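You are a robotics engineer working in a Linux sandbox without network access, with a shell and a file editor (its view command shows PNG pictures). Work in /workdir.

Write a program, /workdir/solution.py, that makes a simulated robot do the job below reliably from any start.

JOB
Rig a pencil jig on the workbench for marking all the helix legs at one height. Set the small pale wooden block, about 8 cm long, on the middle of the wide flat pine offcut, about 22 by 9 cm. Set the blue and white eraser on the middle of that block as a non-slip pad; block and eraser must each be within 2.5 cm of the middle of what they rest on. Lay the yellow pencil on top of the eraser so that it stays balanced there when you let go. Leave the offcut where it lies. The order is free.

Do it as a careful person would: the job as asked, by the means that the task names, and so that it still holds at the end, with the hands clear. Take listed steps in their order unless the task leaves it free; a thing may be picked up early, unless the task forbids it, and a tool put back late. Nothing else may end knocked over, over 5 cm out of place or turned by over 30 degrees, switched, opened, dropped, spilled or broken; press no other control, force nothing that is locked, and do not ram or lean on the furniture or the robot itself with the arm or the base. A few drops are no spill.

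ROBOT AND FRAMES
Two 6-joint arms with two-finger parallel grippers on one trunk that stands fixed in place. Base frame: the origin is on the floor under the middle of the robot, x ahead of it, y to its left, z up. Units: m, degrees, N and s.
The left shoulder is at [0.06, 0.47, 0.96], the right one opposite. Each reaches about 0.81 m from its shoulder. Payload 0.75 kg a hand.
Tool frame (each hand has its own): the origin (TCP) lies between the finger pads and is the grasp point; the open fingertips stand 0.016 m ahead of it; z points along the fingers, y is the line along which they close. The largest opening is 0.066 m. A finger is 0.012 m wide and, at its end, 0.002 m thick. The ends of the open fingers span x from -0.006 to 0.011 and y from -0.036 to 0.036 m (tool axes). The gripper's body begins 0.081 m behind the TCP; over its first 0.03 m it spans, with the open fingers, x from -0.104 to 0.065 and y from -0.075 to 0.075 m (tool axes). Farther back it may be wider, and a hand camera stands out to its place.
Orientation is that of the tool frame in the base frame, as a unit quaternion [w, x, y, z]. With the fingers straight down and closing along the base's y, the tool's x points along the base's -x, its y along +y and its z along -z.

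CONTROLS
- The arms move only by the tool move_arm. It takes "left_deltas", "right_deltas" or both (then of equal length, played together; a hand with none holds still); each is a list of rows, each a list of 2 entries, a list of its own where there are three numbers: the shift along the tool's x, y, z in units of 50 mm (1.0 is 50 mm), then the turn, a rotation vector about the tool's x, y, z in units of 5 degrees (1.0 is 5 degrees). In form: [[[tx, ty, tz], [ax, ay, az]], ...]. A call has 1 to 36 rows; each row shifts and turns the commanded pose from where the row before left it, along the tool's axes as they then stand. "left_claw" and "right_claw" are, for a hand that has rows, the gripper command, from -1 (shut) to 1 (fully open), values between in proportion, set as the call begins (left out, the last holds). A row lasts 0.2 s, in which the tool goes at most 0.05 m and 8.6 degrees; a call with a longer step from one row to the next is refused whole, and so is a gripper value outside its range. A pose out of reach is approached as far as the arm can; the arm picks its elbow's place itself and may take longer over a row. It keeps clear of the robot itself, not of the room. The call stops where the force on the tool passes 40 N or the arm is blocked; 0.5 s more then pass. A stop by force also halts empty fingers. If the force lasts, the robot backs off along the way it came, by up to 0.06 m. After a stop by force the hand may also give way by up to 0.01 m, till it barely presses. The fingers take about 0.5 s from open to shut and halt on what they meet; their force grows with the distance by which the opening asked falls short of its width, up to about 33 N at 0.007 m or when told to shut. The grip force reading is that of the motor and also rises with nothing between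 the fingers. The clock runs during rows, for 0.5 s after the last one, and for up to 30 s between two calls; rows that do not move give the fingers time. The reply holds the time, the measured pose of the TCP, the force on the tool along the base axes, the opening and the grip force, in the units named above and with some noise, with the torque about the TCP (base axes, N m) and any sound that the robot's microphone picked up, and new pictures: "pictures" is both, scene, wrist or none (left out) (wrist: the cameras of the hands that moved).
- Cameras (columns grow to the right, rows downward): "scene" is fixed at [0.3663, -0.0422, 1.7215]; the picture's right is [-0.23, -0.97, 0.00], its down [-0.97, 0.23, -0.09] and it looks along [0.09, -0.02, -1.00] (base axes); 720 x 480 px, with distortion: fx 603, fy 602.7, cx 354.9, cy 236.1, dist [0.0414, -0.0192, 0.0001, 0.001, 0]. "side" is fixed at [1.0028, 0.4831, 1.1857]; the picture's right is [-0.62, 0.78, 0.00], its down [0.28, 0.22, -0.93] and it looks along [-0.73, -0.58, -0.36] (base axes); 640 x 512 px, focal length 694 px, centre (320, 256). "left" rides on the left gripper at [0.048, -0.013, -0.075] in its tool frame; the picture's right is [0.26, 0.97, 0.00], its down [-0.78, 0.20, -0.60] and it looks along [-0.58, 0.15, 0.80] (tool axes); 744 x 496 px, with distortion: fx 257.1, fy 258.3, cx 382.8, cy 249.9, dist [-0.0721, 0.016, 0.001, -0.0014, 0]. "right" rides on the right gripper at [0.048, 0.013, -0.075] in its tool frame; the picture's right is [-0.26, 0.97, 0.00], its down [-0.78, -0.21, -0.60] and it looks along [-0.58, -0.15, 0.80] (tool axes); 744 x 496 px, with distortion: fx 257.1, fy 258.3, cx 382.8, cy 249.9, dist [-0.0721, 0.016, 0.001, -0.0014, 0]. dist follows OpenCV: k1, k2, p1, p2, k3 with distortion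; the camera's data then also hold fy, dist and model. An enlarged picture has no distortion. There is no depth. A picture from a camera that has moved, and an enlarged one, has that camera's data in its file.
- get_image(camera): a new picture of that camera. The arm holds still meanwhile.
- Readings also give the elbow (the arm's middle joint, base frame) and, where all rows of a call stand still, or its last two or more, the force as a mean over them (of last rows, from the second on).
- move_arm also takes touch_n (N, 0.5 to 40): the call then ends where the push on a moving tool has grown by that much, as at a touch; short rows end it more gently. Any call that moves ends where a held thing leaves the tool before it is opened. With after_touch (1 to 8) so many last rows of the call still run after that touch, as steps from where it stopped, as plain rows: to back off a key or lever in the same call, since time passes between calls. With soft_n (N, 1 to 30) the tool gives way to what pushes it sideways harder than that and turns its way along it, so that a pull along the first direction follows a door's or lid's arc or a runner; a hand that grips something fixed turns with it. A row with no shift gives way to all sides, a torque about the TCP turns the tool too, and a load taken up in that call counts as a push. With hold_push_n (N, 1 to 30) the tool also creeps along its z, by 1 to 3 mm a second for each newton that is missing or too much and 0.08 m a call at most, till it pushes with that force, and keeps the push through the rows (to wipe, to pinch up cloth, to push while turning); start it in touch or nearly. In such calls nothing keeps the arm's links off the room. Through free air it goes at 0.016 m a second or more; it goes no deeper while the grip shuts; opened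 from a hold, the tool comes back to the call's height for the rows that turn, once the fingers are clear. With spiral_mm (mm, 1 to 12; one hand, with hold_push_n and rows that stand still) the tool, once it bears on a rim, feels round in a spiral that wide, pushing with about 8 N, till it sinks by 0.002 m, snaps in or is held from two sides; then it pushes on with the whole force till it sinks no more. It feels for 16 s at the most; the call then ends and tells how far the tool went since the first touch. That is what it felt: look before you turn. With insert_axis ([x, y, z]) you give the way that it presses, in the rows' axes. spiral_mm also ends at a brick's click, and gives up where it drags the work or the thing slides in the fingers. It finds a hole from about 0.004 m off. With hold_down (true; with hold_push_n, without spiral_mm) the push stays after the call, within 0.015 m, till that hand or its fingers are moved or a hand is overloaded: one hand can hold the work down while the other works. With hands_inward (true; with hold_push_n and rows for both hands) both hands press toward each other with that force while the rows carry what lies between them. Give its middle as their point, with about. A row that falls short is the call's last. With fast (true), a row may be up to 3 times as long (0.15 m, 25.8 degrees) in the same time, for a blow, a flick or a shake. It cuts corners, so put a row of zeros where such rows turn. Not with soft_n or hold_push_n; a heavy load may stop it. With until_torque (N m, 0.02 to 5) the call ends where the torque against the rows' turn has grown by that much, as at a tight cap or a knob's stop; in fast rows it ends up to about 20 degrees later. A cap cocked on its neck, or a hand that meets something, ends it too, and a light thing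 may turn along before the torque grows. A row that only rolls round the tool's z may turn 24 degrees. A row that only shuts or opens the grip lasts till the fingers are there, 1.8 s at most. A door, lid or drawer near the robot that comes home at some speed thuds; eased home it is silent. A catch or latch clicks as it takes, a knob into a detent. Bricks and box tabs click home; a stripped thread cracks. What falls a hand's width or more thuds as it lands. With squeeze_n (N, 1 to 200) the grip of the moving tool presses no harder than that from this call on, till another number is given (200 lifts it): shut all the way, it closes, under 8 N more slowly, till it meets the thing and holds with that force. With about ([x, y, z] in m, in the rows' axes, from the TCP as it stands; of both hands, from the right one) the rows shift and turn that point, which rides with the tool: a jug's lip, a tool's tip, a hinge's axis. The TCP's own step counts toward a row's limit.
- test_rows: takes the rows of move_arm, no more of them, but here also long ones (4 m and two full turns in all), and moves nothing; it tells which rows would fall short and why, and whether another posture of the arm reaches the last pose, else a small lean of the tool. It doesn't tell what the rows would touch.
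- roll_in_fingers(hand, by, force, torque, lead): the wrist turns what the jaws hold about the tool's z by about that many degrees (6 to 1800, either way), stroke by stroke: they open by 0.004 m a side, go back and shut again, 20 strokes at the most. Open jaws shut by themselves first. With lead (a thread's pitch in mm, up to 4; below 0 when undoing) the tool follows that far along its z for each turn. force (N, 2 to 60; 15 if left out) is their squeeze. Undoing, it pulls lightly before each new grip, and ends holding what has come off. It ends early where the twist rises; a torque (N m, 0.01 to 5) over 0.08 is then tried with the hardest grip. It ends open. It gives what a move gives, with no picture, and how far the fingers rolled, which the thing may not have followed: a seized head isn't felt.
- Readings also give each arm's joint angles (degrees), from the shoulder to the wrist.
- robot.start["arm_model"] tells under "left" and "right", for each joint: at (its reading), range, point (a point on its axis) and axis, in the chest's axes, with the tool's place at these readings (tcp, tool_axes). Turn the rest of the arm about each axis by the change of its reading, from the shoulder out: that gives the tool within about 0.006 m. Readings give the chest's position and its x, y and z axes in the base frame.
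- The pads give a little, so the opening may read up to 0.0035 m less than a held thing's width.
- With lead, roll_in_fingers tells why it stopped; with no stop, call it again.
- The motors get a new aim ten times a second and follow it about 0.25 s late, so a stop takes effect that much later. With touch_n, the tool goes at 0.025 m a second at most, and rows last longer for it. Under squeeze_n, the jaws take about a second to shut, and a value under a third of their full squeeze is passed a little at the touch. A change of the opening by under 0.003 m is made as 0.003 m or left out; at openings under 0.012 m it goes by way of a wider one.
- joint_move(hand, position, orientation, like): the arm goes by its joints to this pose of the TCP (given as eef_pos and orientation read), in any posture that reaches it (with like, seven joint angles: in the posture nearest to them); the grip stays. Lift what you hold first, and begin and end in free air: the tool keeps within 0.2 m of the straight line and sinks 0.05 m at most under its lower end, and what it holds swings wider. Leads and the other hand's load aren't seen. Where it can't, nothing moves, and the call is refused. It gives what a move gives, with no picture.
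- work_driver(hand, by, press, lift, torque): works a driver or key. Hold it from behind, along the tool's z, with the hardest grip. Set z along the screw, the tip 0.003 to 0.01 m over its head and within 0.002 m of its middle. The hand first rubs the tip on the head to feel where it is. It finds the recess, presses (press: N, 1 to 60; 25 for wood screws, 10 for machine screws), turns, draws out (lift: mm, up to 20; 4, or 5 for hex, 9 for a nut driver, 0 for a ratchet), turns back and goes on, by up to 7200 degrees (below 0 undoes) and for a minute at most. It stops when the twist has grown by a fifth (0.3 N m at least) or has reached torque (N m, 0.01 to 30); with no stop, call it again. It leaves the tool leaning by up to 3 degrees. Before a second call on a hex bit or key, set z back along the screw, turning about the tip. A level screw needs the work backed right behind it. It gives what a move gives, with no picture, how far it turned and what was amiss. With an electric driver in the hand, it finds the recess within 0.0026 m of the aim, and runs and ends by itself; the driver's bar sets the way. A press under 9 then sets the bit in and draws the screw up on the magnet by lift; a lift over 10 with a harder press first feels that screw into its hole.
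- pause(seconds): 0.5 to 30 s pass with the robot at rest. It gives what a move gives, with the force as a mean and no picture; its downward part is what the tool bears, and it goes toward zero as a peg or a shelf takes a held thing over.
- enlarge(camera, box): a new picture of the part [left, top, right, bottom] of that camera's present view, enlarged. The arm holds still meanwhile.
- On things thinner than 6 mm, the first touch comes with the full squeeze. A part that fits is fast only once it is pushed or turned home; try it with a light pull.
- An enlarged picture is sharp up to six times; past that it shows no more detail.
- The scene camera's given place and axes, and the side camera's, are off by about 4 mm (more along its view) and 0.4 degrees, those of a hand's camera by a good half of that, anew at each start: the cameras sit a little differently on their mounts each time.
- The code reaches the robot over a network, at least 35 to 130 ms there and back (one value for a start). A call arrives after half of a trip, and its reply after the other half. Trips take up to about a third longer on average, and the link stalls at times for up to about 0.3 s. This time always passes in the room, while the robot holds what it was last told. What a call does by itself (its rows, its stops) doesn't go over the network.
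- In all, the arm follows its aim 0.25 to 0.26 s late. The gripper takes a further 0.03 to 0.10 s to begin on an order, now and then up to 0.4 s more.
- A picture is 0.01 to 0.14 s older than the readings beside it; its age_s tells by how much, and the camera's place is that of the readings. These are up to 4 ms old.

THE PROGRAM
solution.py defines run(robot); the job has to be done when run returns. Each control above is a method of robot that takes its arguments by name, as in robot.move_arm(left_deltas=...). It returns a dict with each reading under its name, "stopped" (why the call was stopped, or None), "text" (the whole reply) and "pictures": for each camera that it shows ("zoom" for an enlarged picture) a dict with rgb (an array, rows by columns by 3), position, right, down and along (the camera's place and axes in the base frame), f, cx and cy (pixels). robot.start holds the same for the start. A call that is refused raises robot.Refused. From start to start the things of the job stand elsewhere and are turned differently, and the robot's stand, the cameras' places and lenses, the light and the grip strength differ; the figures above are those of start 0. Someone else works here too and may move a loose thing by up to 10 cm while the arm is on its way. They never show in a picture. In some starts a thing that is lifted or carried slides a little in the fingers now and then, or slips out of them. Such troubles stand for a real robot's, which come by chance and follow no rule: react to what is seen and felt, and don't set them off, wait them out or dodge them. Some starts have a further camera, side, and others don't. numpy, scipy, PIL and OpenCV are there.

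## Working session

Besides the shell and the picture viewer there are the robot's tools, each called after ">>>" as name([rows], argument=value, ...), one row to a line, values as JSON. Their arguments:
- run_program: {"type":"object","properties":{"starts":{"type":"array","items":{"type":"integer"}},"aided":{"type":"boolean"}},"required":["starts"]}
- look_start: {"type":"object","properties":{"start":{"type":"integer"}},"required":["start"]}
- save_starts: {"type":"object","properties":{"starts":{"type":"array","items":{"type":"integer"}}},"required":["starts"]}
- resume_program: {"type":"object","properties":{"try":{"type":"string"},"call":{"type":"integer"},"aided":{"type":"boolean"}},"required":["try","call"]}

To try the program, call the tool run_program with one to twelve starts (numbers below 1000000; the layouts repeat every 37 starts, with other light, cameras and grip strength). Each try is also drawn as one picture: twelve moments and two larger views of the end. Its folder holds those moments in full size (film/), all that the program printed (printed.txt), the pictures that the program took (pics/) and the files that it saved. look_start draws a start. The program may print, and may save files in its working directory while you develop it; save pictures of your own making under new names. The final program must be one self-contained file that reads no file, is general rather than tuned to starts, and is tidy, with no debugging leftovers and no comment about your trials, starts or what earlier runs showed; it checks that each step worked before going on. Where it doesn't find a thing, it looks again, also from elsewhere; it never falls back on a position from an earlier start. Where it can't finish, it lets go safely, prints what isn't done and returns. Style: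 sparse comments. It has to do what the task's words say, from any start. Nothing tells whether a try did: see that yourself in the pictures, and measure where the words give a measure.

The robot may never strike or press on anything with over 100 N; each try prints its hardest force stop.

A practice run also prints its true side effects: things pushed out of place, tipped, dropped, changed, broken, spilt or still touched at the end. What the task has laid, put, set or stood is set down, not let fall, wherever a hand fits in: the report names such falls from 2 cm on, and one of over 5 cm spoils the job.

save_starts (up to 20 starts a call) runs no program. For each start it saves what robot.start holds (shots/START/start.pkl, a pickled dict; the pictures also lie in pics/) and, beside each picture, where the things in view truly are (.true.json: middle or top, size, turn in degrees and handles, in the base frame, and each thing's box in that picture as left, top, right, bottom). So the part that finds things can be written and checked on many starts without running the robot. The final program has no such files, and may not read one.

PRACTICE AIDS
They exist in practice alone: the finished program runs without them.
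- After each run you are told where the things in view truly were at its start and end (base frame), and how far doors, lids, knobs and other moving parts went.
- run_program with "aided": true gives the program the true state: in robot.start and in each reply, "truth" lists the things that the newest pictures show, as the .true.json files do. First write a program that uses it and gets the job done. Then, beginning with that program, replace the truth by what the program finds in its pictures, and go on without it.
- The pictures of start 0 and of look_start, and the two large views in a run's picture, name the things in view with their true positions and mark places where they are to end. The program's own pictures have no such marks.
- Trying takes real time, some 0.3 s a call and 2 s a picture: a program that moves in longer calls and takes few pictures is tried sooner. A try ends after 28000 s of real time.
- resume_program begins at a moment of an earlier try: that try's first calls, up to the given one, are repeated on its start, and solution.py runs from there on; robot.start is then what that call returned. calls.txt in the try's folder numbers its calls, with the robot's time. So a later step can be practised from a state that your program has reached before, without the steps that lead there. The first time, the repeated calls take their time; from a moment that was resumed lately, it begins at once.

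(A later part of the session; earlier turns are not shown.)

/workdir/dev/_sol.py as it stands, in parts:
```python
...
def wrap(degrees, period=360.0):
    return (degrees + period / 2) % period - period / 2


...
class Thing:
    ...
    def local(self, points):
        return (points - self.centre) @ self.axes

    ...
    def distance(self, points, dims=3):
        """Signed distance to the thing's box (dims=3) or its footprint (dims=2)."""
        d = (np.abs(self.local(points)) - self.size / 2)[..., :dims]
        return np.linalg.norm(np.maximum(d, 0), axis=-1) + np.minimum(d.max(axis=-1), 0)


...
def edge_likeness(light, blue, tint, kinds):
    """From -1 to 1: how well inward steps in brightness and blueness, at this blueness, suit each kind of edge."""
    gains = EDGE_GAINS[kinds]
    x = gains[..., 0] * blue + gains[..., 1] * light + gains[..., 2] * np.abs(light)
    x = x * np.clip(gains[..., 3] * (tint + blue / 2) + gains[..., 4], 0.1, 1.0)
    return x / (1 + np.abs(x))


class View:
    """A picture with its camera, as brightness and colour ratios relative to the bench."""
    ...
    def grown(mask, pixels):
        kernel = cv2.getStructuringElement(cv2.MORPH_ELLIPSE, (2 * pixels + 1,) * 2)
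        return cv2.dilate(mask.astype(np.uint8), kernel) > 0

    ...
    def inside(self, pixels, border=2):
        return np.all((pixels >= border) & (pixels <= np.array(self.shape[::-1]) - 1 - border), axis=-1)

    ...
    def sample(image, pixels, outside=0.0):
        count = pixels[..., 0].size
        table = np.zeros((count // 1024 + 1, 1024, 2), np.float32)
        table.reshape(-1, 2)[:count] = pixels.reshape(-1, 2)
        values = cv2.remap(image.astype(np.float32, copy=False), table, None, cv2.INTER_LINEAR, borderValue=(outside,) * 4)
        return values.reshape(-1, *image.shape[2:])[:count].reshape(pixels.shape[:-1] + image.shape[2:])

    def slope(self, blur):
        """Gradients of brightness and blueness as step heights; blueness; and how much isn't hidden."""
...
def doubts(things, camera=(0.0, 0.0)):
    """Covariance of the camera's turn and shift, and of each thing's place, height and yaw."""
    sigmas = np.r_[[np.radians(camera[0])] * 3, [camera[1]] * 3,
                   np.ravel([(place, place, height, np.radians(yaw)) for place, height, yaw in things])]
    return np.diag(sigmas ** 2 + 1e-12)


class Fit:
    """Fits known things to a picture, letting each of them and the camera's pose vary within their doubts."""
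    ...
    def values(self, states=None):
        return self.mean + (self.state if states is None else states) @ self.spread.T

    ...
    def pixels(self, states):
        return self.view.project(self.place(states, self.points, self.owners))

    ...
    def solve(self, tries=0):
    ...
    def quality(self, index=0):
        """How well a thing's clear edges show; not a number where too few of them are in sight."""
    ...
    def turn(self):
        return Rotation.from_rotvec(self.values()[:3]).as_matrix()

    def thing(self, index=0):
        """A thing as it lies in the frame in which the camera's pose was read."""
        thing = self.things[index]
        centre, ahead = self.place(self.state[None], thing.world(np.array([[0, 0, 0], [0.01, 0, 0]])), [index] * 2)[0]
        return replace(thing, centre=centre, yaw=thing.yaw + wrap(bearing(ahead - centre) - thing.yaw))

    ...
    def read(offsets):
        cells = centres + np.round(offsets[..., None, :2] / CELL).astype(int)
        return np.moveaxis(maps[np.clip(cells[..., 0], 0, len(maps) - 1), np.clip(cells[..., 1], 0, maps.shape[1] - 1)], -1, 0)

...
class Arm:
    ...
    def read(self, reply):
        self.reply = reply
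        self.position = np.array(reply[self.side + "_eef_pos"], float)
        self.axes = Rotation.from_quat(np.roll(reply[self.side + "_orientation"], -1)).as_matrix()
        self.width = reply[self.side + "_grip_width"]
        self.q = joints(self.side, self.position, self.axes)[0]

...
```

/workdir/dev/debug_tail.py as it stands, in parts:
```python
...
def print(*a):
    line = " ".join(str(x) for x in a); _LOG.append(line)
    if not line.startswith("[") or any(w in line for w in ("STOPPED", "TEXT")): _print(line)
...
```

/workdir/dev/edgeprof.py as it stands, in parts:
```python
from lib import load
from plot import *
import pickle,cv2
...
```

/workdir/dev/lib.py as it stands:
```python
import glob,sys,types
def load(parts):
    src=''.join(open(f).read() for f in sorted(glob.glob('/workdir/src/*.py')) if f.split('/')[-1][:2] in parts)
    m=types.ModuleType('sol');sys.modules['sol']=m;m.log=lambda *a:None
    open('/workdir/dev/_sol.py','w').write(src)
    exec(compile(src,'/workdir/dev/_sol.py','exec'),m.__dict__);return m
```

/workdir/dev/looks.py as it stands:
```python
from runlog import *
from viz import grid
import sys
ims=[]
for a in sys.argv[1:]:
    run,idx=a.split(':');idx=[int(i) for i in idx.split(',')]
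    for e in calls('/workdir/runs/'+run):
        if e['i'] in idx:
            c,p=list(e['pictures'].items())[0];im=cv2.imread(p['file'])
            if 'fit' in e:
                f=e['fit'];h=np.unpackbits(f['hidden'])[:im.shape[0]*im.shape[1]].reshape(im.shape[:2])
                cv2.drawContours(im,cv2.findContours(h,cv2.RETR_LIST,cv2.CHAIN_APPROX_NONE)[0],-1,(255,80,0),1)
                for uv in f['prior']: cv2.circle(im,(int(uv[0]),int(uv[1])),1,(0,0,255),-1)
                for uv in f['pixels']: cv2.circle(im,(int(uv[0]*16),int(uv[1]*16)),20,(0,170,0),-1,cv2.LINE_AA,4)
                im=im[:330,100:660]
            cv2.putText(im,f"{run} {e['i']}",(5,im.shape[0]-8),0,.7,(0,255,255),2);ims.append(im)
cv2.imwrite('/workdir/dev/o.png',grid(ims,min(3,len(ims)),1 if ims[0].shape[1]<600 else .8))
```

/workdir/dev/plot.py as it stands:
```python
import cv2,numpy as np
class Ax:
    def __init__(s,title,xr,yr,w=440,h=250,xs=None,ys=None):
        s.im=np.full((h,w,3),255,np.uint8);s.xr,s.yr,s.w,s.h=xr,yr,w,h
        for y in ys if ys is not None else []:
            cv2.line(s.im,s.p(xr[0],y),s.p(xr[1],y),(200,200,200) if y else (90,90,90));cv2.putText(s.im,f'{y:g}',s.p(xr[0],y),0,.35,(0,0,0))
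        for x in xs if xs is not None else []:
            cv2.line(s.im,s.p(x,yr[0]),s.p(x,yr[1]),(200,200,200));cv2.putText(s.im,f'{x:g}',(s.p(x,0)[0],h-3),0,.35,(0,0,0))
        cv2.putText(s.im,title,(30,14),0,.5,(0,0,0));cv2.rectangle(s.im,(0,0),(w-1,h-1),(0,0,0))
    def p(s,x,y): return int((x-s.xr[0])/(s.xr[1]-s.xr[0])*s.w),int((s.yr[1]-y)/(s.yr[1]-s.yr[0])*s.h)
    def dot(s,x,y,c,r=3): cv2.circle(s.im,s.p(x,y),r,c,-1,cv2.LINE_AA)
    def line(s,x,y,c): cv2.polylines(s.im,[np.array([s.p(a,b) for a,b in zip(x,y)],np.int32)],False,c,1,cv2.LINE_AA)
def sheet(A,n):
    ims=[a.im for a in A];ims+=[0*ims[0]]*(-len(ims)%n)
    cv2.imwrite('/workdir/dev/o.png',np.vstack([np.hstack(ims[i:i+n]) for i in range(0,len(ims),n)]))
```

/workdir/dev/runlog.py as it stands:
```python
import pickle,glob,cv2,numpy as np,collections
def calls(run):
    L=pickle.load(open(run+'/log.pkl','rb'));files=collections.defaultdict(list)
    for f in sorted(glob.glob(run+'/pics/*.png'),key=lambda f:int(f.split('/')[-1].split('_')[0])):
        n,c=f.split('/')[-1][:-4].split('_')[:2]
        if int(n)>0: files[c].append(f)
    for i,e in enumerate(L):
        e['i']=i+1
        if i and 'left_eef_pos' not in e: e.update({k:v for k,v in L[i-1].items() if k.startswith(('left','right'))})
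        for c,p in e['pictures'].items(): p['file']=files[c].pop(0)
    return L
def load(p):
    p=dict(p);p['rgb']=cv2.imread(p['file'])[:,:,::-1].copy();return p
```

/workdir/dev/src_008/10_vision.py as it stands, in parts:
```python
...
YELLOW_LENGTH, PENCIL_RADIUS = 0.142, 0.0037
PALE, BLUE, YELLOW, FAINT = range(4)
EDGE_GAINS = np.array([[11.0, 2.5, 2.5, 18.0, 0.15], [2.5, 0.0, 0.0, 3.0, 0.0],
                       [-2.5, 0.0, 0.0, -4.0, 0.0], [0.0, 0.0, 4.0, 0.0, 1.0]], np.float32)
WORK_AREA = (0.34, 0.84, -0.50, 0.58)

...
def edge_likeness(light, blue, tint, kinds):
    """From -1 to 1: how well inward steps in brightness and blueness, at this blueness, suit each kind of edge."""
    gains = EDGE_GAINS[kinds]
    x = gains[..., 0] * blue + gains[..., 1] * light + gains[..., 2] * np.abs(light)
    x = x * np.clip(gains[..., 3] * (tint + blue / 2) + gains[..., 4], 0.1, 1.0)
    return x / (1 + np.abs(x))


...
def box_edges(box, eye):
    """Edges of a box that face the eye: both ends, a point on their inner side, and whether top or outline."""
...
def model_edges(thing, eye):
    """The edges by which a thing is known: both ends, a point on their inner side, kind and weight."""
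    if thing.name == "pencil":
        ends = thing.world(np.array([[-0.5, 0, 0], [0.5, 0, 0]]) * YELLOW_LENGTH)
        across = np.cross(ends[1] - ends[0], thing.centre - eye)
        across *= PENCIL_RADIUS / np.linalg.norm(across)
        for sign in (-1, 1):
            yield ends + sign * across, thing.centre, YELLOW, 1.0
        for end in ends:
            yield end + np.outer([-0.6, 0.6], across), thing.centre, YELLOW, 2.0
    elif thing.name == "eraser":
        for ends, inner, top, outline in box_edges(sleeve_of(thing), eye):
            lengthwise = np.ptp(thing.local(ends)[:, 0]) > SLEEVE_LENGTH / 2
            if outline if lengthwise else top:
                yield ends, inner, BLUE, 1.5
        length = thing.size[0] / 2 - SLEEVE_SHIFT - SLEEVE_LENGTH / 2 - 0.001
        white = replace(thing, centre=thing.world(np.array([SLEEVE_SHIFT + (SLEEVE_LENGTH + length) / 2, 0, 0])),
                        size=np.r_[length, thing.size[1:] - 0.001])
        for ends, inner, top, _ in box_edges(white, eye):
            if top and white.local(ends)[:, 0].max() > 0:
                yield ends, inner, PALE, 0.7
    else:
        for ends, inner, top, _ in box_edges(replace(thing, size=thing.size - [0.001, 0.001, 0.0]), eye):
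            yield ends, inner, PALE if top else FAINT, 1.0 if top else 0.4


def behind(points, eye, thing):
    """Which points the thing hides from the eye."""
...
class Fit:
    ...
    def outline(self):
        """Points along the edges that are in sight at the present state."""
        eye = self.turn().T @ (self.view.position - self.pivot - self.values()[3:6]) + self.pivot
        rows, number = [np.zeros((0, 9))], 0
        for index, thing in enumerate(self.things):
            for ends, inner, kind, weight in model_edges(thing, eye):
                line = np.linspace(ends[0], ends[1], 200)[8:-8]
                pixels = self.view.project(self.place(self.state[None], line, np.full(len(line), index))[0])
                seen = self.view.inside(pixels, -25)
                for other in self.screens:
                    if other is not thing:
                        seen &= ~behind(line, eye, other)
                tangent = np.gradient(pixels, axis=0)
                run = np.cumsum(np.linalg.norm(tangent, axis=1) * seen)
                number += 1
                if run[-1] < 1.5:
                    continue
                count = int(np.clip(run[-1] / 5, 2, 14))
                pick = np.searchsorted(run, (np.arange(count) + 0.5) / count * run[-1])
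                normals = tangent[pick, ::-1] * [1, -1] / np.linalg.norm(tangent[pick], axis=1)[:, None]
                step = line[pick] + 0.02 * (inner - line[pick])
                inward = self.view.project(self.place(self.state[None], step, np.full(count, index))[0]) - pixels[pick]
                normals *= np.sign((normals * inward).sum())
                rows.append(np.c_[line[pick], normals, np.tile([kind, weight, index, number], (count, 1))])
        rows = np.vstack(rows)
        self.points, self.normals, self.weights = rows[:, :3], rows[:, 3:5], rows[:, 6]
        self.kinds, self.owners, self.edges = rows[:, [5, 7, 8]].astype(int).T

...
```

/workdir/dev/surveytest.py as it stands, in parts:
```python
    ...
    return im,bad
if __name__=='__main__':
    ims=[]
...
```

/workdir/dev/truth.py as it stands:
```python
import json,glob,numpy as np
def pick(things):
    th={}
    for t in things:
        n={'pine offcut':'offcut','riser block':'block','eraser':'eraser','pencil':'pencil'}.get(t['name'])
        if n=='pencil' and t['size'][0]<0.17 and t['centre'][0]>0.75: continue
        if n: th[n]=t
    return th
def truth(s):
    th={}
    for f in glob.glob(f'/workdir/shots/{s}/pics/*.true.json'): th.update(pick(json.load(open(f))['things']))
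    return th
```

```bash
cd /workdir; grep -v -E "find|guess" runs/009_start23/log.txt | cut -c1-230 | sed -n '42,130p'; grep -h PLACED runs/009_*/log.txt | cut -d']' -f2- | sort | tr '\n' ';' | cut -c1-3500
```

```text
[39 48]   ease -1.0 [-0.11 -1.73  0.08  0.7   0.02 -0.74] [8.0, -4.6, -7.7]
[40 49]   ease -1.0 [-0.13 -1.83  0.07  1.03 -0.05 -0.79] [6.8, -4.8, -8.7]
[41 50]   ease -1.1 [-0.12 -1.92  0.05  1.07 -0.21 -0.85] [8.4, -5.6, -8.9]
[42 50]   ease 0.7 [-0.09 -1.9   0.13  1.08 -0.37 -0.89] [8.7, -6.1, -8.6]
[42 50]   release [-0.3 -1.3  5.3]
[43 50]   true before release block [0.529, 0.167, 0.84] [0.076, 0.038, 0.038]
[45 54]   go left err [-0.6  0.2 -2.5] reach 0.462 lag [-0.13 -1.85 -0.36  0.75 -0.14 -0.38] sag [-0.09 -0.5   0.1   1.02 -0.28 -0.77] [0.9, -0.3, -9.0] 0.0542
[46 54] LOOK block rot [ 1.8 -1.2 -0.6] t [-10.6  -5.3   4.7] off 0.72 era 0.60 pen nan blo 0.48 
[46 54] PLACED block err [-1.1 -8.7 -0.5] yaw 2.7
[47 56]   go left err [-1.3  0.7 -0.5] reach 0.478 lag [-0.09 -1.63 -0.82  0.59  0.07 -0.06] sag [-0.06 -0.72  0.04  0.9  -0.3  -0.5 ] [0.7, -0.1, -9.4] 0.0542
[48 59]   go left err [0.9 1.2 3.8] reach 0.337 lag [-0.37 -1.22  0.2   1.02  0.18 -0.78] sag [-0.04 -0.58 -0.42  0.74 -0.1  -0.18] [13.2, 1.5, 2.2] 0.0542
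[50 59] SURVEY offcut [0.538 0.169 0.81 ] 172 on bench [7, 3, 1] | block [0.536 0.162 0.838] -8 on offcut [6, -5, 0] | eraser [ 0.598 -0.007  0.806] 361 on bench [6, 1, 0] | pencil [0.504 0.332 0.804] 60 on bench [9, 6, 1]
[50 59]   cost 10.289582200174706
[50 59] PLAN eraser left heading -23 skew -24 tilt 46 0.056 -> [0.5363 0.1616 0.857 ] -7.5 True cross 1
[52 69]   go left err [ 1.  -0.1  5.9] reach 0.568 lag [-0.22  0.48 -0.6   0.4  -0.   -0.07] sag [-0.04 -0.58 -0.42  0.74 -0.1  -0.18] [-19.3, 21.0, -1.1] 0.0542
[53 69] LOOK eraser rot [ 0.4 -1.6 -1.4] t [-9.1  0.3  1.8] off 0.65 blo nan pen nan era 0.65 
[54 72]   go left err [ 0.2  1.1 -5.4] reach 0.572 lag [ 0.11  0.41 -0.47  0.41 -0.59 -0.21] sag [-0.06 -0.37 -0.29  0.55 -0.14 -0.19] [-19.0, 20.1, 2.6] 0.0542
[55 72] LOOK eraser rot [ 0.7 -1.2 -1.5] t [-7.9 -0.6  2.5] off 0.64 blo nan pen nan era 0.54 
[56 73]   go left err [ 0.1 -0.7 -1.4] reach 0.569 lag [ 0.15  0.39  0.44  0.38 -0.49 -0.25] sag [-0.05 -0.7  -0.16  0.38 -0.42 -0.13] [3.1, -4.6, 5.1] 0.0542
[57 73] LOOK eraser rot [ 1.4 -1.8 -1.8] t [-7.1 -2.2  2.1] off 0.78 blo nan pen nan era 0.58 
[58 75]   go left err [-0.4  0.  -1.9] reach 0.570 lag [ 0.09  0.28 -0.05  1.35 -0.77 -1.25] sag [-0.01 -0.86  0.04  0.29 -0.36 -0.13] [-18.7, 20.6, 5.4] 0.0542
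[59 75] LOOK eraser rot [ 0.9 -1.2 -1.5] t [-7.9 -0.8  3. ] off 0.79 blo nan pen nan era 0.59 
[60 77]   lower [ 1.6  0.5 23.2] [-0.01  0.6  -0.11  0.31 -0.02 -0.37] [3.8, -4.6, 5.9]
[61 77]   lower [ 1.4  0.7 20.9] [-0.05  0.53  0.07  0.64 -0.28 -0.83] [-1.4, 2.1, 5.4]
[62 78]   lower [ 1.2  1.2 17.6] [-0.08  0.41  0.1   0.61 -0.38 -0.72] [-6.8, 8.3, 5.5]
[63 79]   lower [ 1.6  1.  17.1] [-0.12  0.44  0.3   0.73 -0.54 -0.92] [-3.0, 3.4, 5.1]
[64 80]   lower [ 1.3  1.1 14.5] [-0.13  0.42  0.23  0.7  -0.47 -0.88] [-3.6, 3.1, 5.2]
[65 80]   lower [ 1.3  1.2 12.4] [-0.15  0.36  0.35  0.78 -0.59 -1.13] [-11.6, 14.7, 7.5]
[66 81]   lower [ 1.4  1.  12.5] [-0.18  0.51  0.48  1.08 -0.8  -1.24] [-11.6, 13.8, 8.7]
[67 82]   lower [ 1.6  0.8 12.4] [-0.2   0.63  0.57  1.26 -0.9  -1.6 ] [-18.9, 19.6, 12.0]
[68 83]   lower [ 1.8 -0.2 12.6] [-0.17  0.72  0.67  1.14 -0.81 -1.27] [-4.3, 4.4, 9.8]
[68 83]   contact -3.5
[69 83]   ease -1.0 [-0.19 -1.35  0.29  0.5  -0.35 -0.45] [6.3, -7.2, -1.3]
[70 84]   ease -0.9 [-0.13 -1.53  0.41  0.32 -0.56 -0.22] [-2.8, 3.9, -3.0]
[71 85]   ease -0.6 [-0.14 -1.6   0.45  0.73 -0.69 -0.67] [-8.8, 11.1, -2.4]
[72 86]   ease -0.3 [-0.12 -1.75  0.53  0.97 -0.65 -0.95] [3.3, -4.5, -3.6]
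[73 88]   grip 0.0211 [ 3.  -1.2 -2.4]
[74 90]   go left err [-0.4  0.8 -1.9] reach 0.577 lag [-0.06 -2.19 -0.91  0.42  0.04 -0.29] sag [-0.05 -0.99  0.21  1.2  -0.6  -1.13] [-0.3, 0.5, -10.4] 0.0211
[75 93]   go left err [ 1.4 -4.1  9.6] reach 0.446 lag [ 0.29 -1.7   0.62  1.26 -0.32 -1.24] sag [-0.03 -0.89 -0.51  0.57 -0.13 -0.41] [14.4, -13.4, -4.8] 0.021
[76 93] LOOK block rot [ 1.3 -0.3 -0.6] t [ 0.2 -9.3  4. ] off 0.71 blo 0.47 pen nan held [ 12.8   2.  -15.6] [0.062 0.022 0.012]
[77 95]   go left err [ 0.3  2.4 -0.2] reach 0.452 lag [-0.27  0.78 -0.57  1.03  0.1  -0.62] sag [ 0.13 -0.56  0.22  1.11 -0.15 -1.12] [-11.0, 10.8, 1.4] 0.021
[78 95] LOOK block rot [ 1.8 -0.9 -0.6] t [  0.2 -11.    3.4] off 0.59 blo 0.32 pen nan held [ 13.3   1.5 -15.7] [0.062 0.022 0.012]
[79 97]   go left err [ 0.2 -0.8 -0.5] reach 0.451 lag [-0.13  0.56 -0.27  1.17 -0.53 -0.78] sag [-0.11 -0.37 -0.17  0.97 -0.   -0.74] [-10.9, 11.8, 3.5] 0.021
[80 98]   lower [ 0.8 -2.  35.2] [-0.12  0.65  0.43  0.75 -0.16 -0.44] [2.0, -2.0, 6.2]
[81 98]   lower [ 0.3 -2.  33.4] [-0.06  0.72  0.29  0.55 -0.11 -0.32] [1.8, -2.3, 6.7]
[82 99]   lower [ 0.5 -2.  31.2] [-0.01  0.61  0.46  0.7  -0.34 -0.38] [2.1, -2.6, 5.2]
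[83 100]   lower [ 0.1 -2.1 28.6] [ 0.02  0.59  0.34  0.49 -0.2  -0.33] [-0.3, -0.7, 5.4]
[84 101]   lower [ 0.3 -2.3 27.4] [-0.02  0.69  0.31  0.53  0.   -0.35] [0.8, -3.0, 5.3]
[85 102]   lower [ 0.4 -2.4 25.8] [-0.    0.68  0.38  0.61 -0.04 -0.44] [2.0, -3.5, 6.0]
[86 102]   lower [ 0.4 -2.4 23.1] [ 0.02  0.6   0.37  0.45 -0.02 -0.25] [1.9, -3.2, 5.7]
[87 103]   lower [ 0.6 -1.8 21.9] [-0.04  0.7   0.33  0.56 -0.02 -0.41] [2.2, -3.4, 4.6]
[88 104]   lower [ 0.6 -1.8 20.6] [ 0.02  0.76  0.34  0.4  -0.14 -0.16] [1.7, -3.7, 6.1]
[89 105]   lower [ 0.8 -1.8 20.5] [-0.01  0.97  0.27  0.33 -0.03 -0.25] [1.7, -3.1, 6.5]
[90 105]   lower [ 1.2 -2.1 20.3] [ 0.02  1.11  0.29  0.06 -0.04 -0.29] [-0.3, -1.4, 9.7]
[91 106]   lower [ 1.2 -2.2 20.2] [ 0.03  1.29  0.37  0.55 -0.14 -1.18] [-3.8, 1.1, 9.7]
[91 106]   contact -4.5
[92 107]   ease -1.2 [ 0.01 -0.83  0.14  0.38 -0.19 -0.1 ] [8.8, -9.7, -2.7]
[93 108]   ease -1.4 [ 0.   -0.95  0.21  1.01 -0.22 -0.94] [3.6, -4.1, -4.0]
[94 108]   ease -1.4 [-0.03 -1.03  0.2   1.43 -0.19 -1.45] [5.6, -5.4, -5.6]
[95 109]   ease -0.5 [-0.02 -1.15  0.17  0.54 -0.14 -0.15] [11.0, -11.0, -4.1]
[96 110]   ease -1.0 [-0.03 -1.26  0.16  1.04 -0.   -0.91] [8.5, -8.9, -6.2]
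[97 111]   ease -0.8 [-0.03 -1.37  0.17  1.09 -0.02 -0.97] [7.1, -8.6, -4.9]
[98 112]   ease -0.6 [-0.06 -1.45  0.11  1.09  0.12 -0.95] [4.5, -6.0, -7.2]
[99 112]   ease -0.6 [-0.08 -1.57  0.18  1.57  0.09 -1.4 ] [5.3, -5.8, -8.3]
[100 113]   ease -0.4 [-0.03 -1.69  0.11  1.14  0.08 -0.97] [10.0, -9.7, -7.6]
[101 114]   ease 0.6 [-0.02 -1.77  0.13  0.78 -0.   -0.58] [6.9, -5.9, -7.8]
[101 114]   release [ 1.5 -2.7 -2.6]
[102 114]   true before release eraser [0.543, 0.145, 0.865] [0.062, 0.022, 0.012]
[104 118]   go left err [-0.1  0.7 -1.7] reach 0.458 lag [-0.23 -1.65 -0.85  0.11  0.36  0.17] sag [-0.02 -0.5   0.01  1.02 -0.36 -0.69] [0.9, 0.6, -9.6] 0.038
[105 118] LOOK eraser rot [ 0.3  1.7 -1.5] t [  3.8 -10.2   1.6] off 0.43 blo 0.45 pen nan era 0.20 
[105 118] PLACED eraser err [-11.8  14.4  32.5] yaw 3.2
[106 120]   go left err [ 0.2 -1.2  1.6] reach 0.465 lag [-0.14 -1.7  -0.45  0.44  0.05 -0.18] sag [-0.08 -0.5  -0.45  0.26  0.19  0.05] [1.1, 0.8, -9.7] 0.038
[107 123]   go left err [-0.5  0.6  4.3] reach 0.337 lag [-0.43 -0.99 -0.44  0.93 -0.03 -0.53] sag [-0.02 -0.54 -0.21  0.46  0.01 -0.16] [1.7, -1.3, -8.4] 0.038
[109 123] SURVEY offcut [0.538 0.17  0.81 ] 172 on bench [7, 4, 1] | block [0.536 0.162 0.838] -8 on offcut [6, -5, 0] | eraser [0.543 0.144 0.868] 349 on block [0, 14, 38] | pencil [0.504 0.332 0.804] 60 on bench [9, 6, 1]
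[109 123]   cost 6.118577346900444
[109 123] PLAN eraser left heading -11 skew 0 tilt 22 0.056 -> [0.49 0.04 0.8 ] -45.0 False cross -37
[111 132]   go left err [-2.1  1.4  4.6] reach 0.530 lag [-0.08  0.87 -0.9   0.38 -0.23  0.04] sag [-0.02 -0.54 -0.21  0.46  0.01 -0.16] [-15.7, 13.9, -4.2] 0.056
[112 132] LOOK eraser rot [-0.2  0.  -2.3] t [-5.7  3.4  4. ] off 0.73 blo 0.65 pen 0.61 era 0.04 
Trouble: the eraser isn't where it should be.
[113 136]   go left err [2.9 2.5 5.6] reach 0.337 lag [-0.75 -1.26  0.9   1.02 -0.45 -1.13] sag [ 0.04 -0.12 -0.5   0.32 -0.24  0.03] [13.7, 1.1, 2.8] 0.056
[115 136] SURVEY offcut [0.538 0.17  0.81 ] 172 on bench [7, 4, 1] | block [0.536 0.162 0.838] -8 on offcut [6, -5, 0] | eraser [0.543 0.144 0.868] 349 on block [0, 14, 38] | pencil [0.504 0.332 0.804] 60 on bench [9, 6, 1]
[115 136]   cost 6.307204131330563
[115 136] PLAN eraser left heading -11 skew 0 tilt 28 0.056 -> [0.49 0.04 0.8 ] -45.0 False cross -37
[117 145]   go left err [ 1.  -0.1  1.5] reach 0.510 lag [-0.17  0.8  -1.1   0.33  0.46 -0.02] sag [ 0.04 -0.12 -0.5   0.32 -0.24  0.03] [-15.3, 13.7, -4.3] 0.056
[118 145] LOOK eraser rot [ 0.1  0.  -2.3] t [-6.2  3.   4.3] off 0.73 blo 0.64 pen 0.61 era 0.04 
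Trouble: the eraser isn't where it should be.
[119 149]   go left err [-1.   1.6  3.7] reach 0.337 lag [-0.85 -0.59 -0.09  1.02  0.07 -1.29] sag [-0.01  0.   -0.7   0.24  0.29  0.07] [13.8, 2.1, 2.5] 0.056
[121 149] SURVEY offcut [0.538 0.17  0.81 ] 172 on bench [7, 4, 1] | block [0.536 0.162 0.838] -8 on offcut [6, -5, 0] | eraser [0.543 0.144 0.868] 349 on block [0, 14, 38] | pencil [0.504 0.332 0.804] 60 on bench [9, 6, 1]
[121 149]   cost 6.332263010374479
 PLACED block err [ 0.1  0.6 -0.5] yaw 0.0; PLACED block err [ 0.4 -0.2 -0.5] yaw -0.3; PLACED block err [ 0.4 -0.4 -0.5] yaw -0.5; PLACED block err [ 0.5  0.1 -0.5] yaw -0.2; PLACED block err [-0.2  1.5 -0.5] yaw -0.3; PLACED block err [-0.2 -0.5 -0.5] yaw -0.0; PLACED block err [-0.5 -0.6 -0.5] yaw 0.1; PLACED block err [-0.5 -1.3 -0.5] yaw 0.5; PLACED block err [-1.1 -0.5 -0.5] yaw -0.3; PLACED block err [-1.1 -8.7 -0.5] yaw 2.7; PLACED block err [-2.1 -0.6 -0.5] yaw 1.2; PLACED block err [-6.4  0.  -0.5] yaw 1.2; PLACED eraser err [ 0.1  0.3 -0.5] yaw 0.6; PLACED eraser err [ 2.2 -1.  -0.5] yaw 0.7; PLACED eraser err [ 3.1  2.3 -0.5] yaw 1.2; PLACED eraser err [-0.2  0.5 -0.5] yaw 0.1; PLACED eraser err [-0.3  1.5 -0.5] yaw 0.8; PLACED eraser err [-0.5  0.3 -0.5] yaw -0.1; PLACED eraser err [-0.8  0.6 -0.5] yaw 0.0; PLACED eraser err [-0.8 -1.  -0.5] yaw 0.5; PLACED eraser err [-0.9 -1.9 -0.5] yaw 0.5; PLACED eraser err [-1.1 -2.1 -0.5] yaw 0.3; PLACED eraser err [-1.7  4.6 -0.5] yaw 0.0; PLACED eraser err [-11.8  14.4  32.5] yaw 3.2; PLACED eraser err [-2.   0.2 -0.5] yaw 0.8; PLACED eraser err [-2.5 -0.1 -0.5] yaw 0.3; PLACED eraser err [-2.6 -0.6 -0.5] yaw -1.6; PLACED eraser err [-3.9 -1.1 -0.5] yaw 1.9; PLACED pencil err [ 0.7 -0.2  0. ] yaw -1.6; PLACED pencil err [ 2.5 -1.8  0. ] yaw -1.1; PLACED pencil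 err [ 2.5 -5.7  0. ] yaw 0.7; PLACED pencil err [ 3.2 -0.1  0. ] yaw -0.2; PLACED pencil err [-0.3  2.4  0. ] yaw -1.4; PLACED pencil err [-0.7  0.2 -0. ] yaw -0.4; PLACED pencil err [-1.   0.1  0. ] yaw 1.7; PLACED pencil err [-1.  -3.2  0. ] yaw -1.1; PLACED pencil err [-1.5 -3.2  0. ] yaw -0.3; PLACED pencil err [-1.8 -1.2  0. ] yaw -1.5; PLACED pencil err [-3.2 -1.8 -0. ] yaw 0.5; PLACED pencil err [-4.4 -4.5 -0. ] yaw 1.1; PLACED pencil err [0.2 4.2 0. ] yaw 1.0; PLACED pencil err [2.9 1.7 0. ] yaw -0.2;
```

View /workdir/runs/009_start23/film.png

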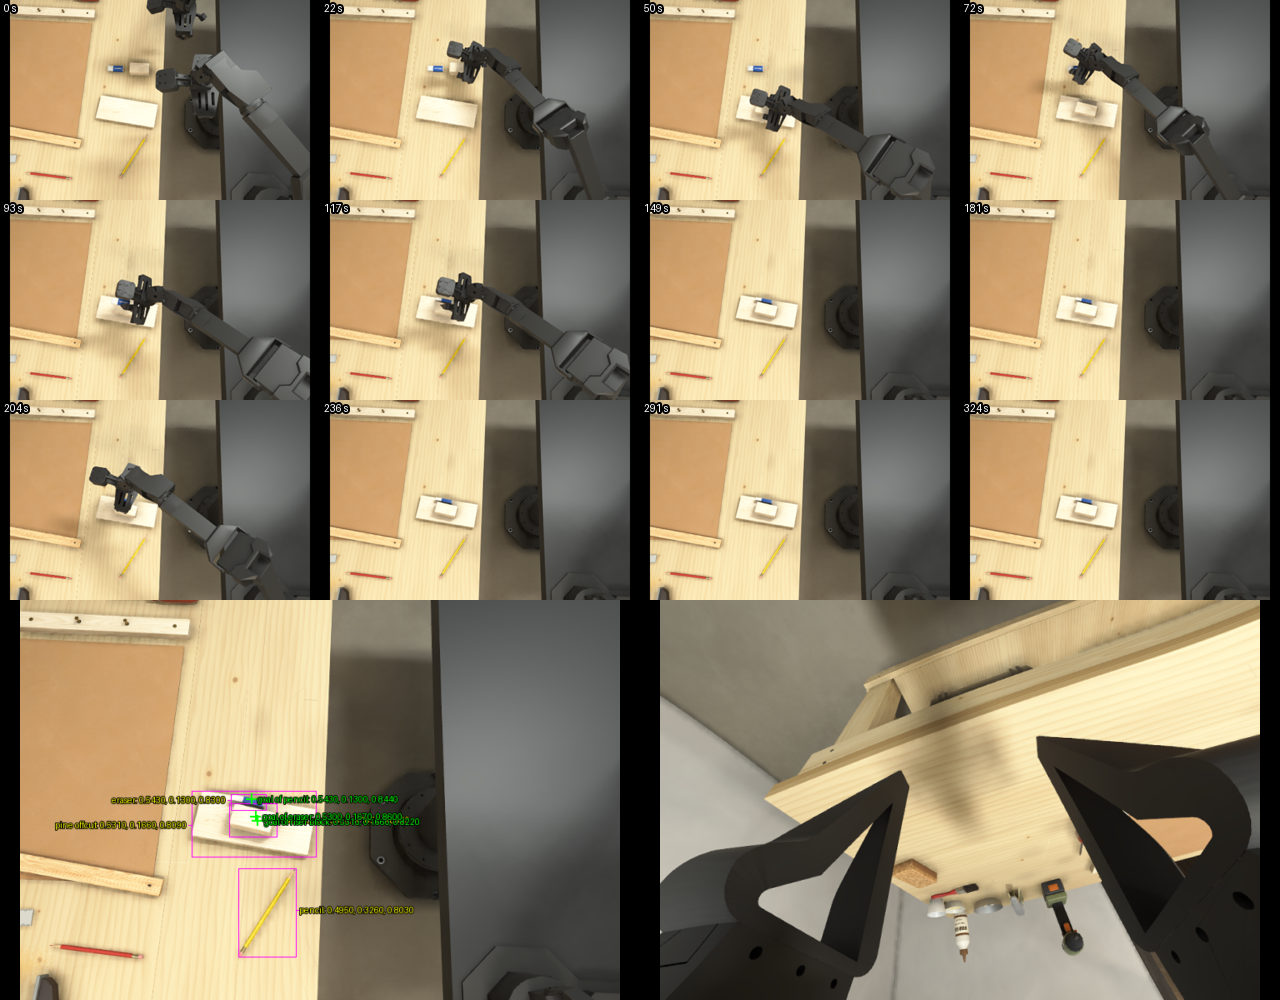

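```bash
cd /workdir/dev; grep -l "PLACED block err \[-6.4" ../runs/009*/log.txt | xargs grep -H -B1 "PLACED block"; python looks.py 009_start23:46,53,76,78,105,112 && echo ok
```

```text
../runs/009_start26/log.txt-[45 58] LOOK block rot [ 2.7 -2.3 -3. ] t [  2.4 -10.5  -1.2] off 0.75 era 0.58 pen nan blo 0.37 
../runs/009_start26/log.txt:[45 58] PLACED block err [-6.4  0.  -0.5] yaw 1.2
ok
```

View /workdir/dev/o.png

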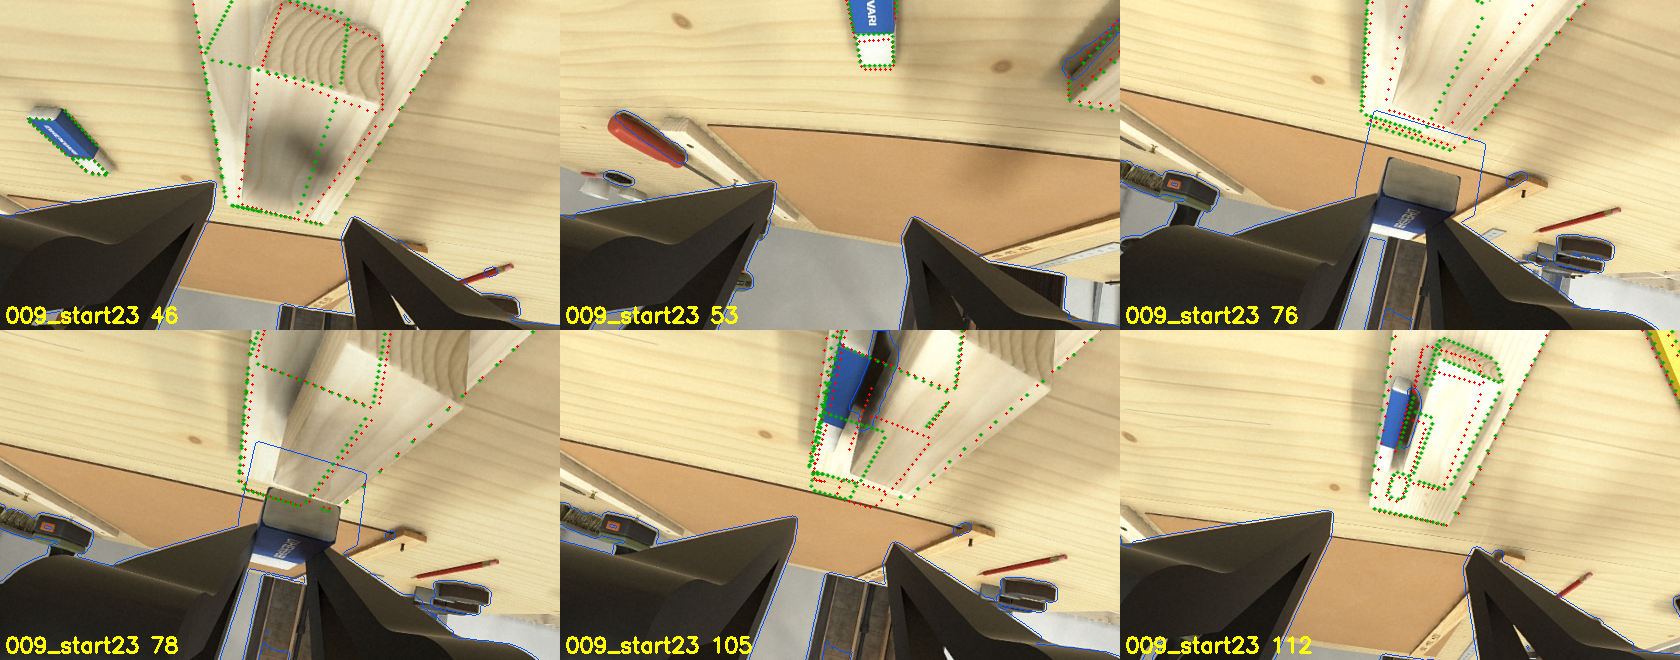

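```bash
cd /workdir/dev; cat > refset.py <<'E'
"""Reference camera poses for hand looks with the block on the offcut, from the truth."""
from runlog import *
from truth import pick
import lib,sys,os
S=lib.load(['00','10','20'])
def view_of(e):
    c,p=list(e['pictures'].items())[0];v=S.View(load(p));f=e['fit']
    v.hidden=np.unpackbits(f['hidden'])[:v.shape[0]*v.shape[1]].reshape(v.shape)>0
    return v
if __name__=='__main__':
    out=pickle.load(open('refset.pkl','rb')) if os.path.exists('refset.pkl') else []
    done={o['run'] for o in out}
    for d in sorted(glob.glob('/workdir/runs/'+sys.argv[1])):
        if d in done: continue
        L=calls(d);last={};n=0
        for e in L:
            if e['pictures'] and e.get('truth'): last.update(pick(e['truth']))
            if 'fit' not in e or 'block' not in last or abs(last['block']['centre'][2]-.838)>.0015: continue
            f=e['fit']
            if f['holding']=='block' or n>14: continue
            T=[S.Thing(**t) for t in f['things']]
            if 'block' not in [t.name for t in T] or any(t.name not in last for t in T): continue
            if any(np.linalg.norm(t.centre-last[t.name]['centre'])>.025 for t in T): continue
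            off=[t for t in T if t.name=='offcut'][0];shift=(off.centre-last['offcut']['centre'])*[1,1,0]
            R=[S.replace(t,centre=np.r_[(np.array(last[t.name]['centre'])+shift)[:2],t.centre[2]],yaw=t.yaw+S.wrap(last[t.name]['yaw']-t.yaw,180)) for t in T]
            v=view_of(e);mean=np.r_[f['values'][:6],np.zeros(4*len(T))]
            fit=S.Fit(v,R,S.doubts([(.0004,.0003,.4)]*len(T),camera=(1.5,.004)),mean,f['pivot']).solve(tries=1000)
            out.append(dict(run=d,e={k:e[k] for k in('i','pictures','fit')},ref=[vars(t) for t in R],values=fit.values(),q=[fit.quality(i) for i in range(len(T))],read=[vars(fit.thing(i)) for i in range(len(T))]));n+=1
        print(d,n,flush=True)
    pickle.dump(out,open('refset.pkl','wb'))
E
time python refset.py '00[89]_*'
```

```text
/workdir/runs/008_start13 6
/workdir/runs/008_start14 15
/workdir/runs/008_start15 12
/workdir/runs/008_start16 15
/workdir/runs/008_start17 15
/workdir/runs/008_start18 15
/workdir/runs/008_start19 15
/workdir/runs/008_start20 15
/workdir/runs/008_start21 13
/workdir/runs/008_start22 15
/workdir/runs/008_start6 15
/workdir/runs/008_start7 15
/workdir/runs/009_start13 15
/workdir/runs/009_start14 15
/workdir/runs/009_start16 15
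/workdir/runs/009_start17 15
/workdir/runs/009_start20 15
/workdir/runs/009_start23 7
/workdir/runs/009_start24 15
/workdir/runs/009_start25 15
/workdir/runs/009_start26 15
/workdir/runs/009_start27 15
/workdir/runs/009_start28 15
/workdir/runs/009_start29 15
real	2m24.052s
user	2m23.456s
sys	0m1.470s
```

```bash
cd /workdir/dev; cat > edgestat.py <<'E'
from refset import *
from plot import *
D=pickle.load(open('refset.pkl','rb'));rows=[]
for o in D:
    T=[S.Thing(**t) for t in o['ref']];names=[t.name for t in T]
    if not o['q'][names.index('offcut')]>.5: continue
    v=view_of(o['e']);fit=S.Fit(v,T,S.doubts([(.0004,.0003,.4)]*len(T),camera=(1.5,.004)),o['values'],o['e']['fit']['pivot'])
    if not len(fit.points): continue
    eye=fit.turn().T@(v.position-fit.pivot-fit.values()[3:6])+fit.pivot
    px=fit.pixels(fit.state[None])[0];ok=v.inside(px,4)&(v.sample(v.grown(v.hidden,3),px)<.5)
    steps,levels=(v.sample(im,px) for im in v.slope(1.0));n=fit.normals
    light=steps[:,0]*n[:,0]+steps[:,2]*n[:,1];blue=steps[:,1]*n[:,0]+steps[:,3]*n[:,1]
    off=T[names.index('offcut')];blo=T[names.index('block')]
    far=eye+(fit.points-eye)*((off.top-eye[2])/(fit.points[:,2]-eye[2]))[:,None]
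    over=off.distance(far,2)<-.002
    # is the block itself behind the pixel just outside the edge?
    for i in np.flatnonzero(ok):
        nm=names[fit.owners[i]]
        if nm not in('block','offcut'): continue
        t=T[fit.owners[i]];l=t.local(fit.points[i]);se=t.local(eye);on=np.abs(np.abs(l)-t.size/2)<.0008
        outline=not all((np.sign(l)*se>t.size/2)[on])
        rows.append((nm,int(fit.kinds[i]),bool(outline),bool(over[i]) and nm=='block',light[i],blue[i],levels[i,0],float(S.edge_likeness(light[i],blue[i],levels[i,0],fit.kinds[i]))))
pickle.dump(rows,open('edgestat.pkl','wb'))
for key in sorted({r[:4] for r in rows}):
    a=np.array([r[4:] for r in rows if r[:4]==key])
    print(key,len(a),*[n+str(np.percentile(a[:,k],[10,30,50,70,90]).round(2)) for k,n in enumerate(('light','blue','tint','ev'))])
E
sed -i 's/from plot import \*//' edgestat.py; python edgestat.py
```

```text
('block', 0, False, False) 347 light[0.02 0.15 0.2  0.26 0.38] blue[0.03 0.05 0.06 0.08 0.1 ] tint[0.02 0.06 0.08 0.09 0.1 ] ev[0.34 0.58 0.63 0.68 0.73]
('block', 0, False, True) 1436 light[0.05 0.16 0.22 0.28 0.37] blue[0.02 0.04 0.06 0.07 0.09] tint[0.02 0.05 0.06 0.08 0.09] ev[0.34 0.56 0.63 0.68 0.73]
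('block', 0, True, False) 756 light[-0.1   0.01  0.1   0.15  0.28] blue[0.03 0.06 0.07 0.09 0.13] tint[-0.    0.02  0.04  0.06  0.08] ev[0.2  0.39 0.55 0.62 0.73]
('block', 0, True, True) 1078 light[-0.21 -0.03  0.07  0.16  0.32] blue[-0.03 -0.    0.01  0.02  0.04] tint[0.04 0.06 0.07 0.09 0.1 ] ev[-0.17  0.04  0.3   0.49  0.66]
('block', 3, False, False) 31 light[-0.11  0.01  0.06  0.11  0.21] blue[-0.02 -0.01  0.01  0.02  0.04] tint[-0.03 -0.02 -0.01 -0.    0.07] ev[0.09 0.21 0.28 0.33 0.49]
('block', 3, False, True) 348 light[-0.2  -0.07  0.01  0.09  0.18] blue[-0.06 -0.03 -0.01  0.    0.03] tint[-0.02 -0.    0.01  0.03  0.06] ev[0.07 0.2  0.29 0.39 0.49]
('block', 3, True, False) 413 light[-0.28 -0.15 -0.07  0.02  0.14] blue[-0.07 -0.01  0.02  0.04  0.07] tint[-0.04 -0.01  0.01  0.02  0.05] ev[0.08 0.22 0.33 0.43 0.54]
('block', 3, True, True) 2869 light[-0.35 -0.23 -0.15 -0.02  0.12] blue[-0.09 -0.06 -0.05 -0.04 -0.02] tint[0.01 0.03 0.06 0.07 0.09] ev[0.11 0.29 0.41 0.49 0.59]
('offcut', 0, False, False) 2084 light[0.21 0.31 0.39 0.45 0.55] blue[0.04 0.07 0.09 0.11 0.15] tint[0.01 0.03 0.04 0.06 0.09] ev[0.61 0.7  0.74 0.78 0.81]
('offcut', 0, True, False) 3978 light[0.09 0.15 0.21 0.33 0.57] blue[0.06 0.08 0.09 0.11 0.16] tint[0.01 0.03 0.04 0.05 0.07] ev[0.55 0.63 0.68 0.73 0.81]
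('offcut', 3, False, False) 159 light[-0.22 -0.13 -0.04  0.08  0.19] blue[-0.07 -0.05 -0.02  0.01  0.03] tint[-0.04 -0.02 -0.01  0.01  0.03] ev[0.13 0.27 0.35 0.43 0.48]
('offcut', 3, True, False) 2292 light[-0.32 -0.21 -0.12  0.01  0.24] blue[-0.04 -0.01  0.01  0.03  0.07] tint[-0.05 -0.03 -0.02 -0.    0.02] ev[0.13 0.31 0.43 0.5  0.59]
```

```bash
cd /workdir; cat > dev/replay.py <<'E'
"""Replays hand looks with the block's prior displaced; error of the block's top middle against the reference."""
from refset import *
D=pickle.load(open('refset.pkl','rb'));rng=np.random.default_rng(1);errs=[];Q=[]
sig=float(sys.argv[1])
for o in D:
    f=o['e']['fit']
    if not(f['name']=='block'): continue
    T=[S.Thing(**t) for t in o['ref']];names=[t.name for t in T];b=names.index('block')
    if not o['q'][names.index('offcut')]>.5: continue
    v=view_of(o['e']);ref=S.Thing(**o['read'][b]);es=[]
    for k in range(4):
        a=rng.uniform(0,6.28);d=np.array([np.cos(a),np.sin(a),0])*float(sys.argv[2])
        P=[S.replace(t,centre=t.centre+d*(t.name=='block')) for t in T]
        mean=np.r_[o['values'][:6]+rng.normal(size=6)*np.r_[[.015]*3,[.003]*3],np.zeros(4*len(T))]
        fit=S.Fit(v,P,S.doubts([(sig if t.name=='block' else .002,.001,2.5) for t in T],camera=(2,.005)),mean,f['pivot']).solve(tries=1000)
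        e=ref.local(fit.thing(b).centre)*1000;errs.append(e);es.append(e[:2].round(0).tolist());Q.append(fit.quality(b))
    if np.abs(es).max()>4: print(o['run'][-11:],o['e']['i'],f['holding'],es,np.round(Q[-4:],2))
errs=np.abs(errs);print(len(errs),'along',np.percentile(errs[:,0],[50,90,97,100]).round(1),'across',np.percentile(errs[:,1],[50,90,97,100]).round(1),'q',np.nanpercentile(Q,[0,3,10,50]).round(2))
E
cd dev; python replay.py 0.003 0.005 > /tmp/old.txt; cd ..; python - <<'E'
def sub(path, old, new):
    s=open(path).read(); assert s.count(old)==1,(path,old); open(path,'w').write(s.replace(old,new))
p='src/10_vision.py'
sub(p,'''PALE, BLUE, YELLOW, FAINT = range(4)
EDGE_GAINS = np.array([[11.0, 2.5, 2.5, 18.0, 0.15], [2.5, 0.0, 0.0, 3.0, 0.0],
                       [-2.5, 0.0, 0.0, -4.0, 0.0], [0.0, 0.0, 4.0, 0.0, 1.0]], np.float32)
''','''PALE, BLUE, YELLOW, FAINT, AGAINST_PALE = range(5)
EDGE_GAINS = np.array([[11.0, 2.5, 2.5, 18.0, 0.15, 0.5], [2.5, 0.0, 0.0, 3.0, 0.0, 0.5], [-2.5, 0.0, 0.0, -4.0, 0.0, 0.5],
                       [0.0, 0.0, 4.0, 0.0, 1.0, 0.5], [-3.0, 0.0, 6.0, 18.0, 0.0, -0.5]], np.float32)
''')
sub(p,'''(tint + blue / 2) + gains[..., 4]''','''(tint + gains[..., 5] * blue) + gains[..., 4]''')
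sub(p,'''    """The edges by which a thing is known: both ends, a point on their inner side, kind and weight."""''',
'''    """The edges by which a thing is known: ends, a point on their inner side, kind, kind before the offcut, and weight."""''')
sub(p,'''thing.centre, YELLOW, 1.0''','''thing.centre, YELLOW, YELLOW, 1.0''')
sub(p,'''thing.centre, YELLOW, 2.0''','''thing.centre, YELLOW, YELLOW, 2.0''')
sub(p,'''inner, BLUE, 1.5''','''inner, BLUE, BLUE, 1.5''')
sub(p,'''inner, PALE, 0.7''','''inner, PALE, PALE, 0.7''')
sub(p,'''        for ends, inner, top, _ in box_edges(replace(thing, size=thing.size - [0.001, 0.001, 0.0]), eye):
            yield ends, inner, PALE if top else FAINT, 1.0 if top else 0.4
''','''        for ends, inner, top, outline in box_edges(replace(thing, size=thing.size - [0.001, 0.001, 0.0]), eye):
            kind = PALE if top else FAINT
            yield ends, inner, kind, AGAINST_PALE if outline else kind, 1.0 if top else 0.5
''')
sub(p,'''            for ends, inner, kind, weight in model_edges(thing, eye):''','''            for ends, inner, kind, kind_before_offcut, weight in model_edges(thing, eye):''')
sub(p,'''                for other in self.screens:
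                    if other is not thing:
                        seen &= ~behind(line, eye, other)
''','''                kinds = np.full(len(line), kind)
                for other in self.screens:
                    if other is not thing:
                        seen &= ~behind(line, eye, other)
                        if other.name == "offcut":
                            kinds[behind(2 * line - eye, eye, other)] = kind_before_offcut
''')
sub(p,'''normals, np.tile([kind, weight, index, number], (count, 1))])''','''normals, kinds[pick], np.tile([weight, index, number], (count, 1))])''')
E
cd dev; python replay.py 0.003 0.005 > /tmp/new.txt; cat /tmp/old.txt; echo; cat /tmp/new.txt
```

```text
009_start23 46 None [[-0.0, 8.0], [-2.0, 7.0], [-1.0, -10.0], [-0.0, 7.0]] [0.49 0.49 0.48 0.49]
009_start23 76 eraser [[-4.0, 6.0], [7.0, -17.0], [-8.0, 6.0], [3.0, 0.0]] [0.31 0.43 0.21 0.26]
224 along [0.3 1.  1.6 8.2] across [ 0.2  0.6  2.8 16.5] q [0.21 0.31 0.37 0.49]

009_start23 76 eraser [[-7.0, -0.0], [-6.0, 0.0], [-7.0, -0.0], [-5.0, 0.0]] [0.39 0.35 0.36 0.38]
224 along [0.3 1.1 1.9 7.1] across [0.2 0.6 0.8 1.3] q [0.26 0.36 0.41 0.51]
```

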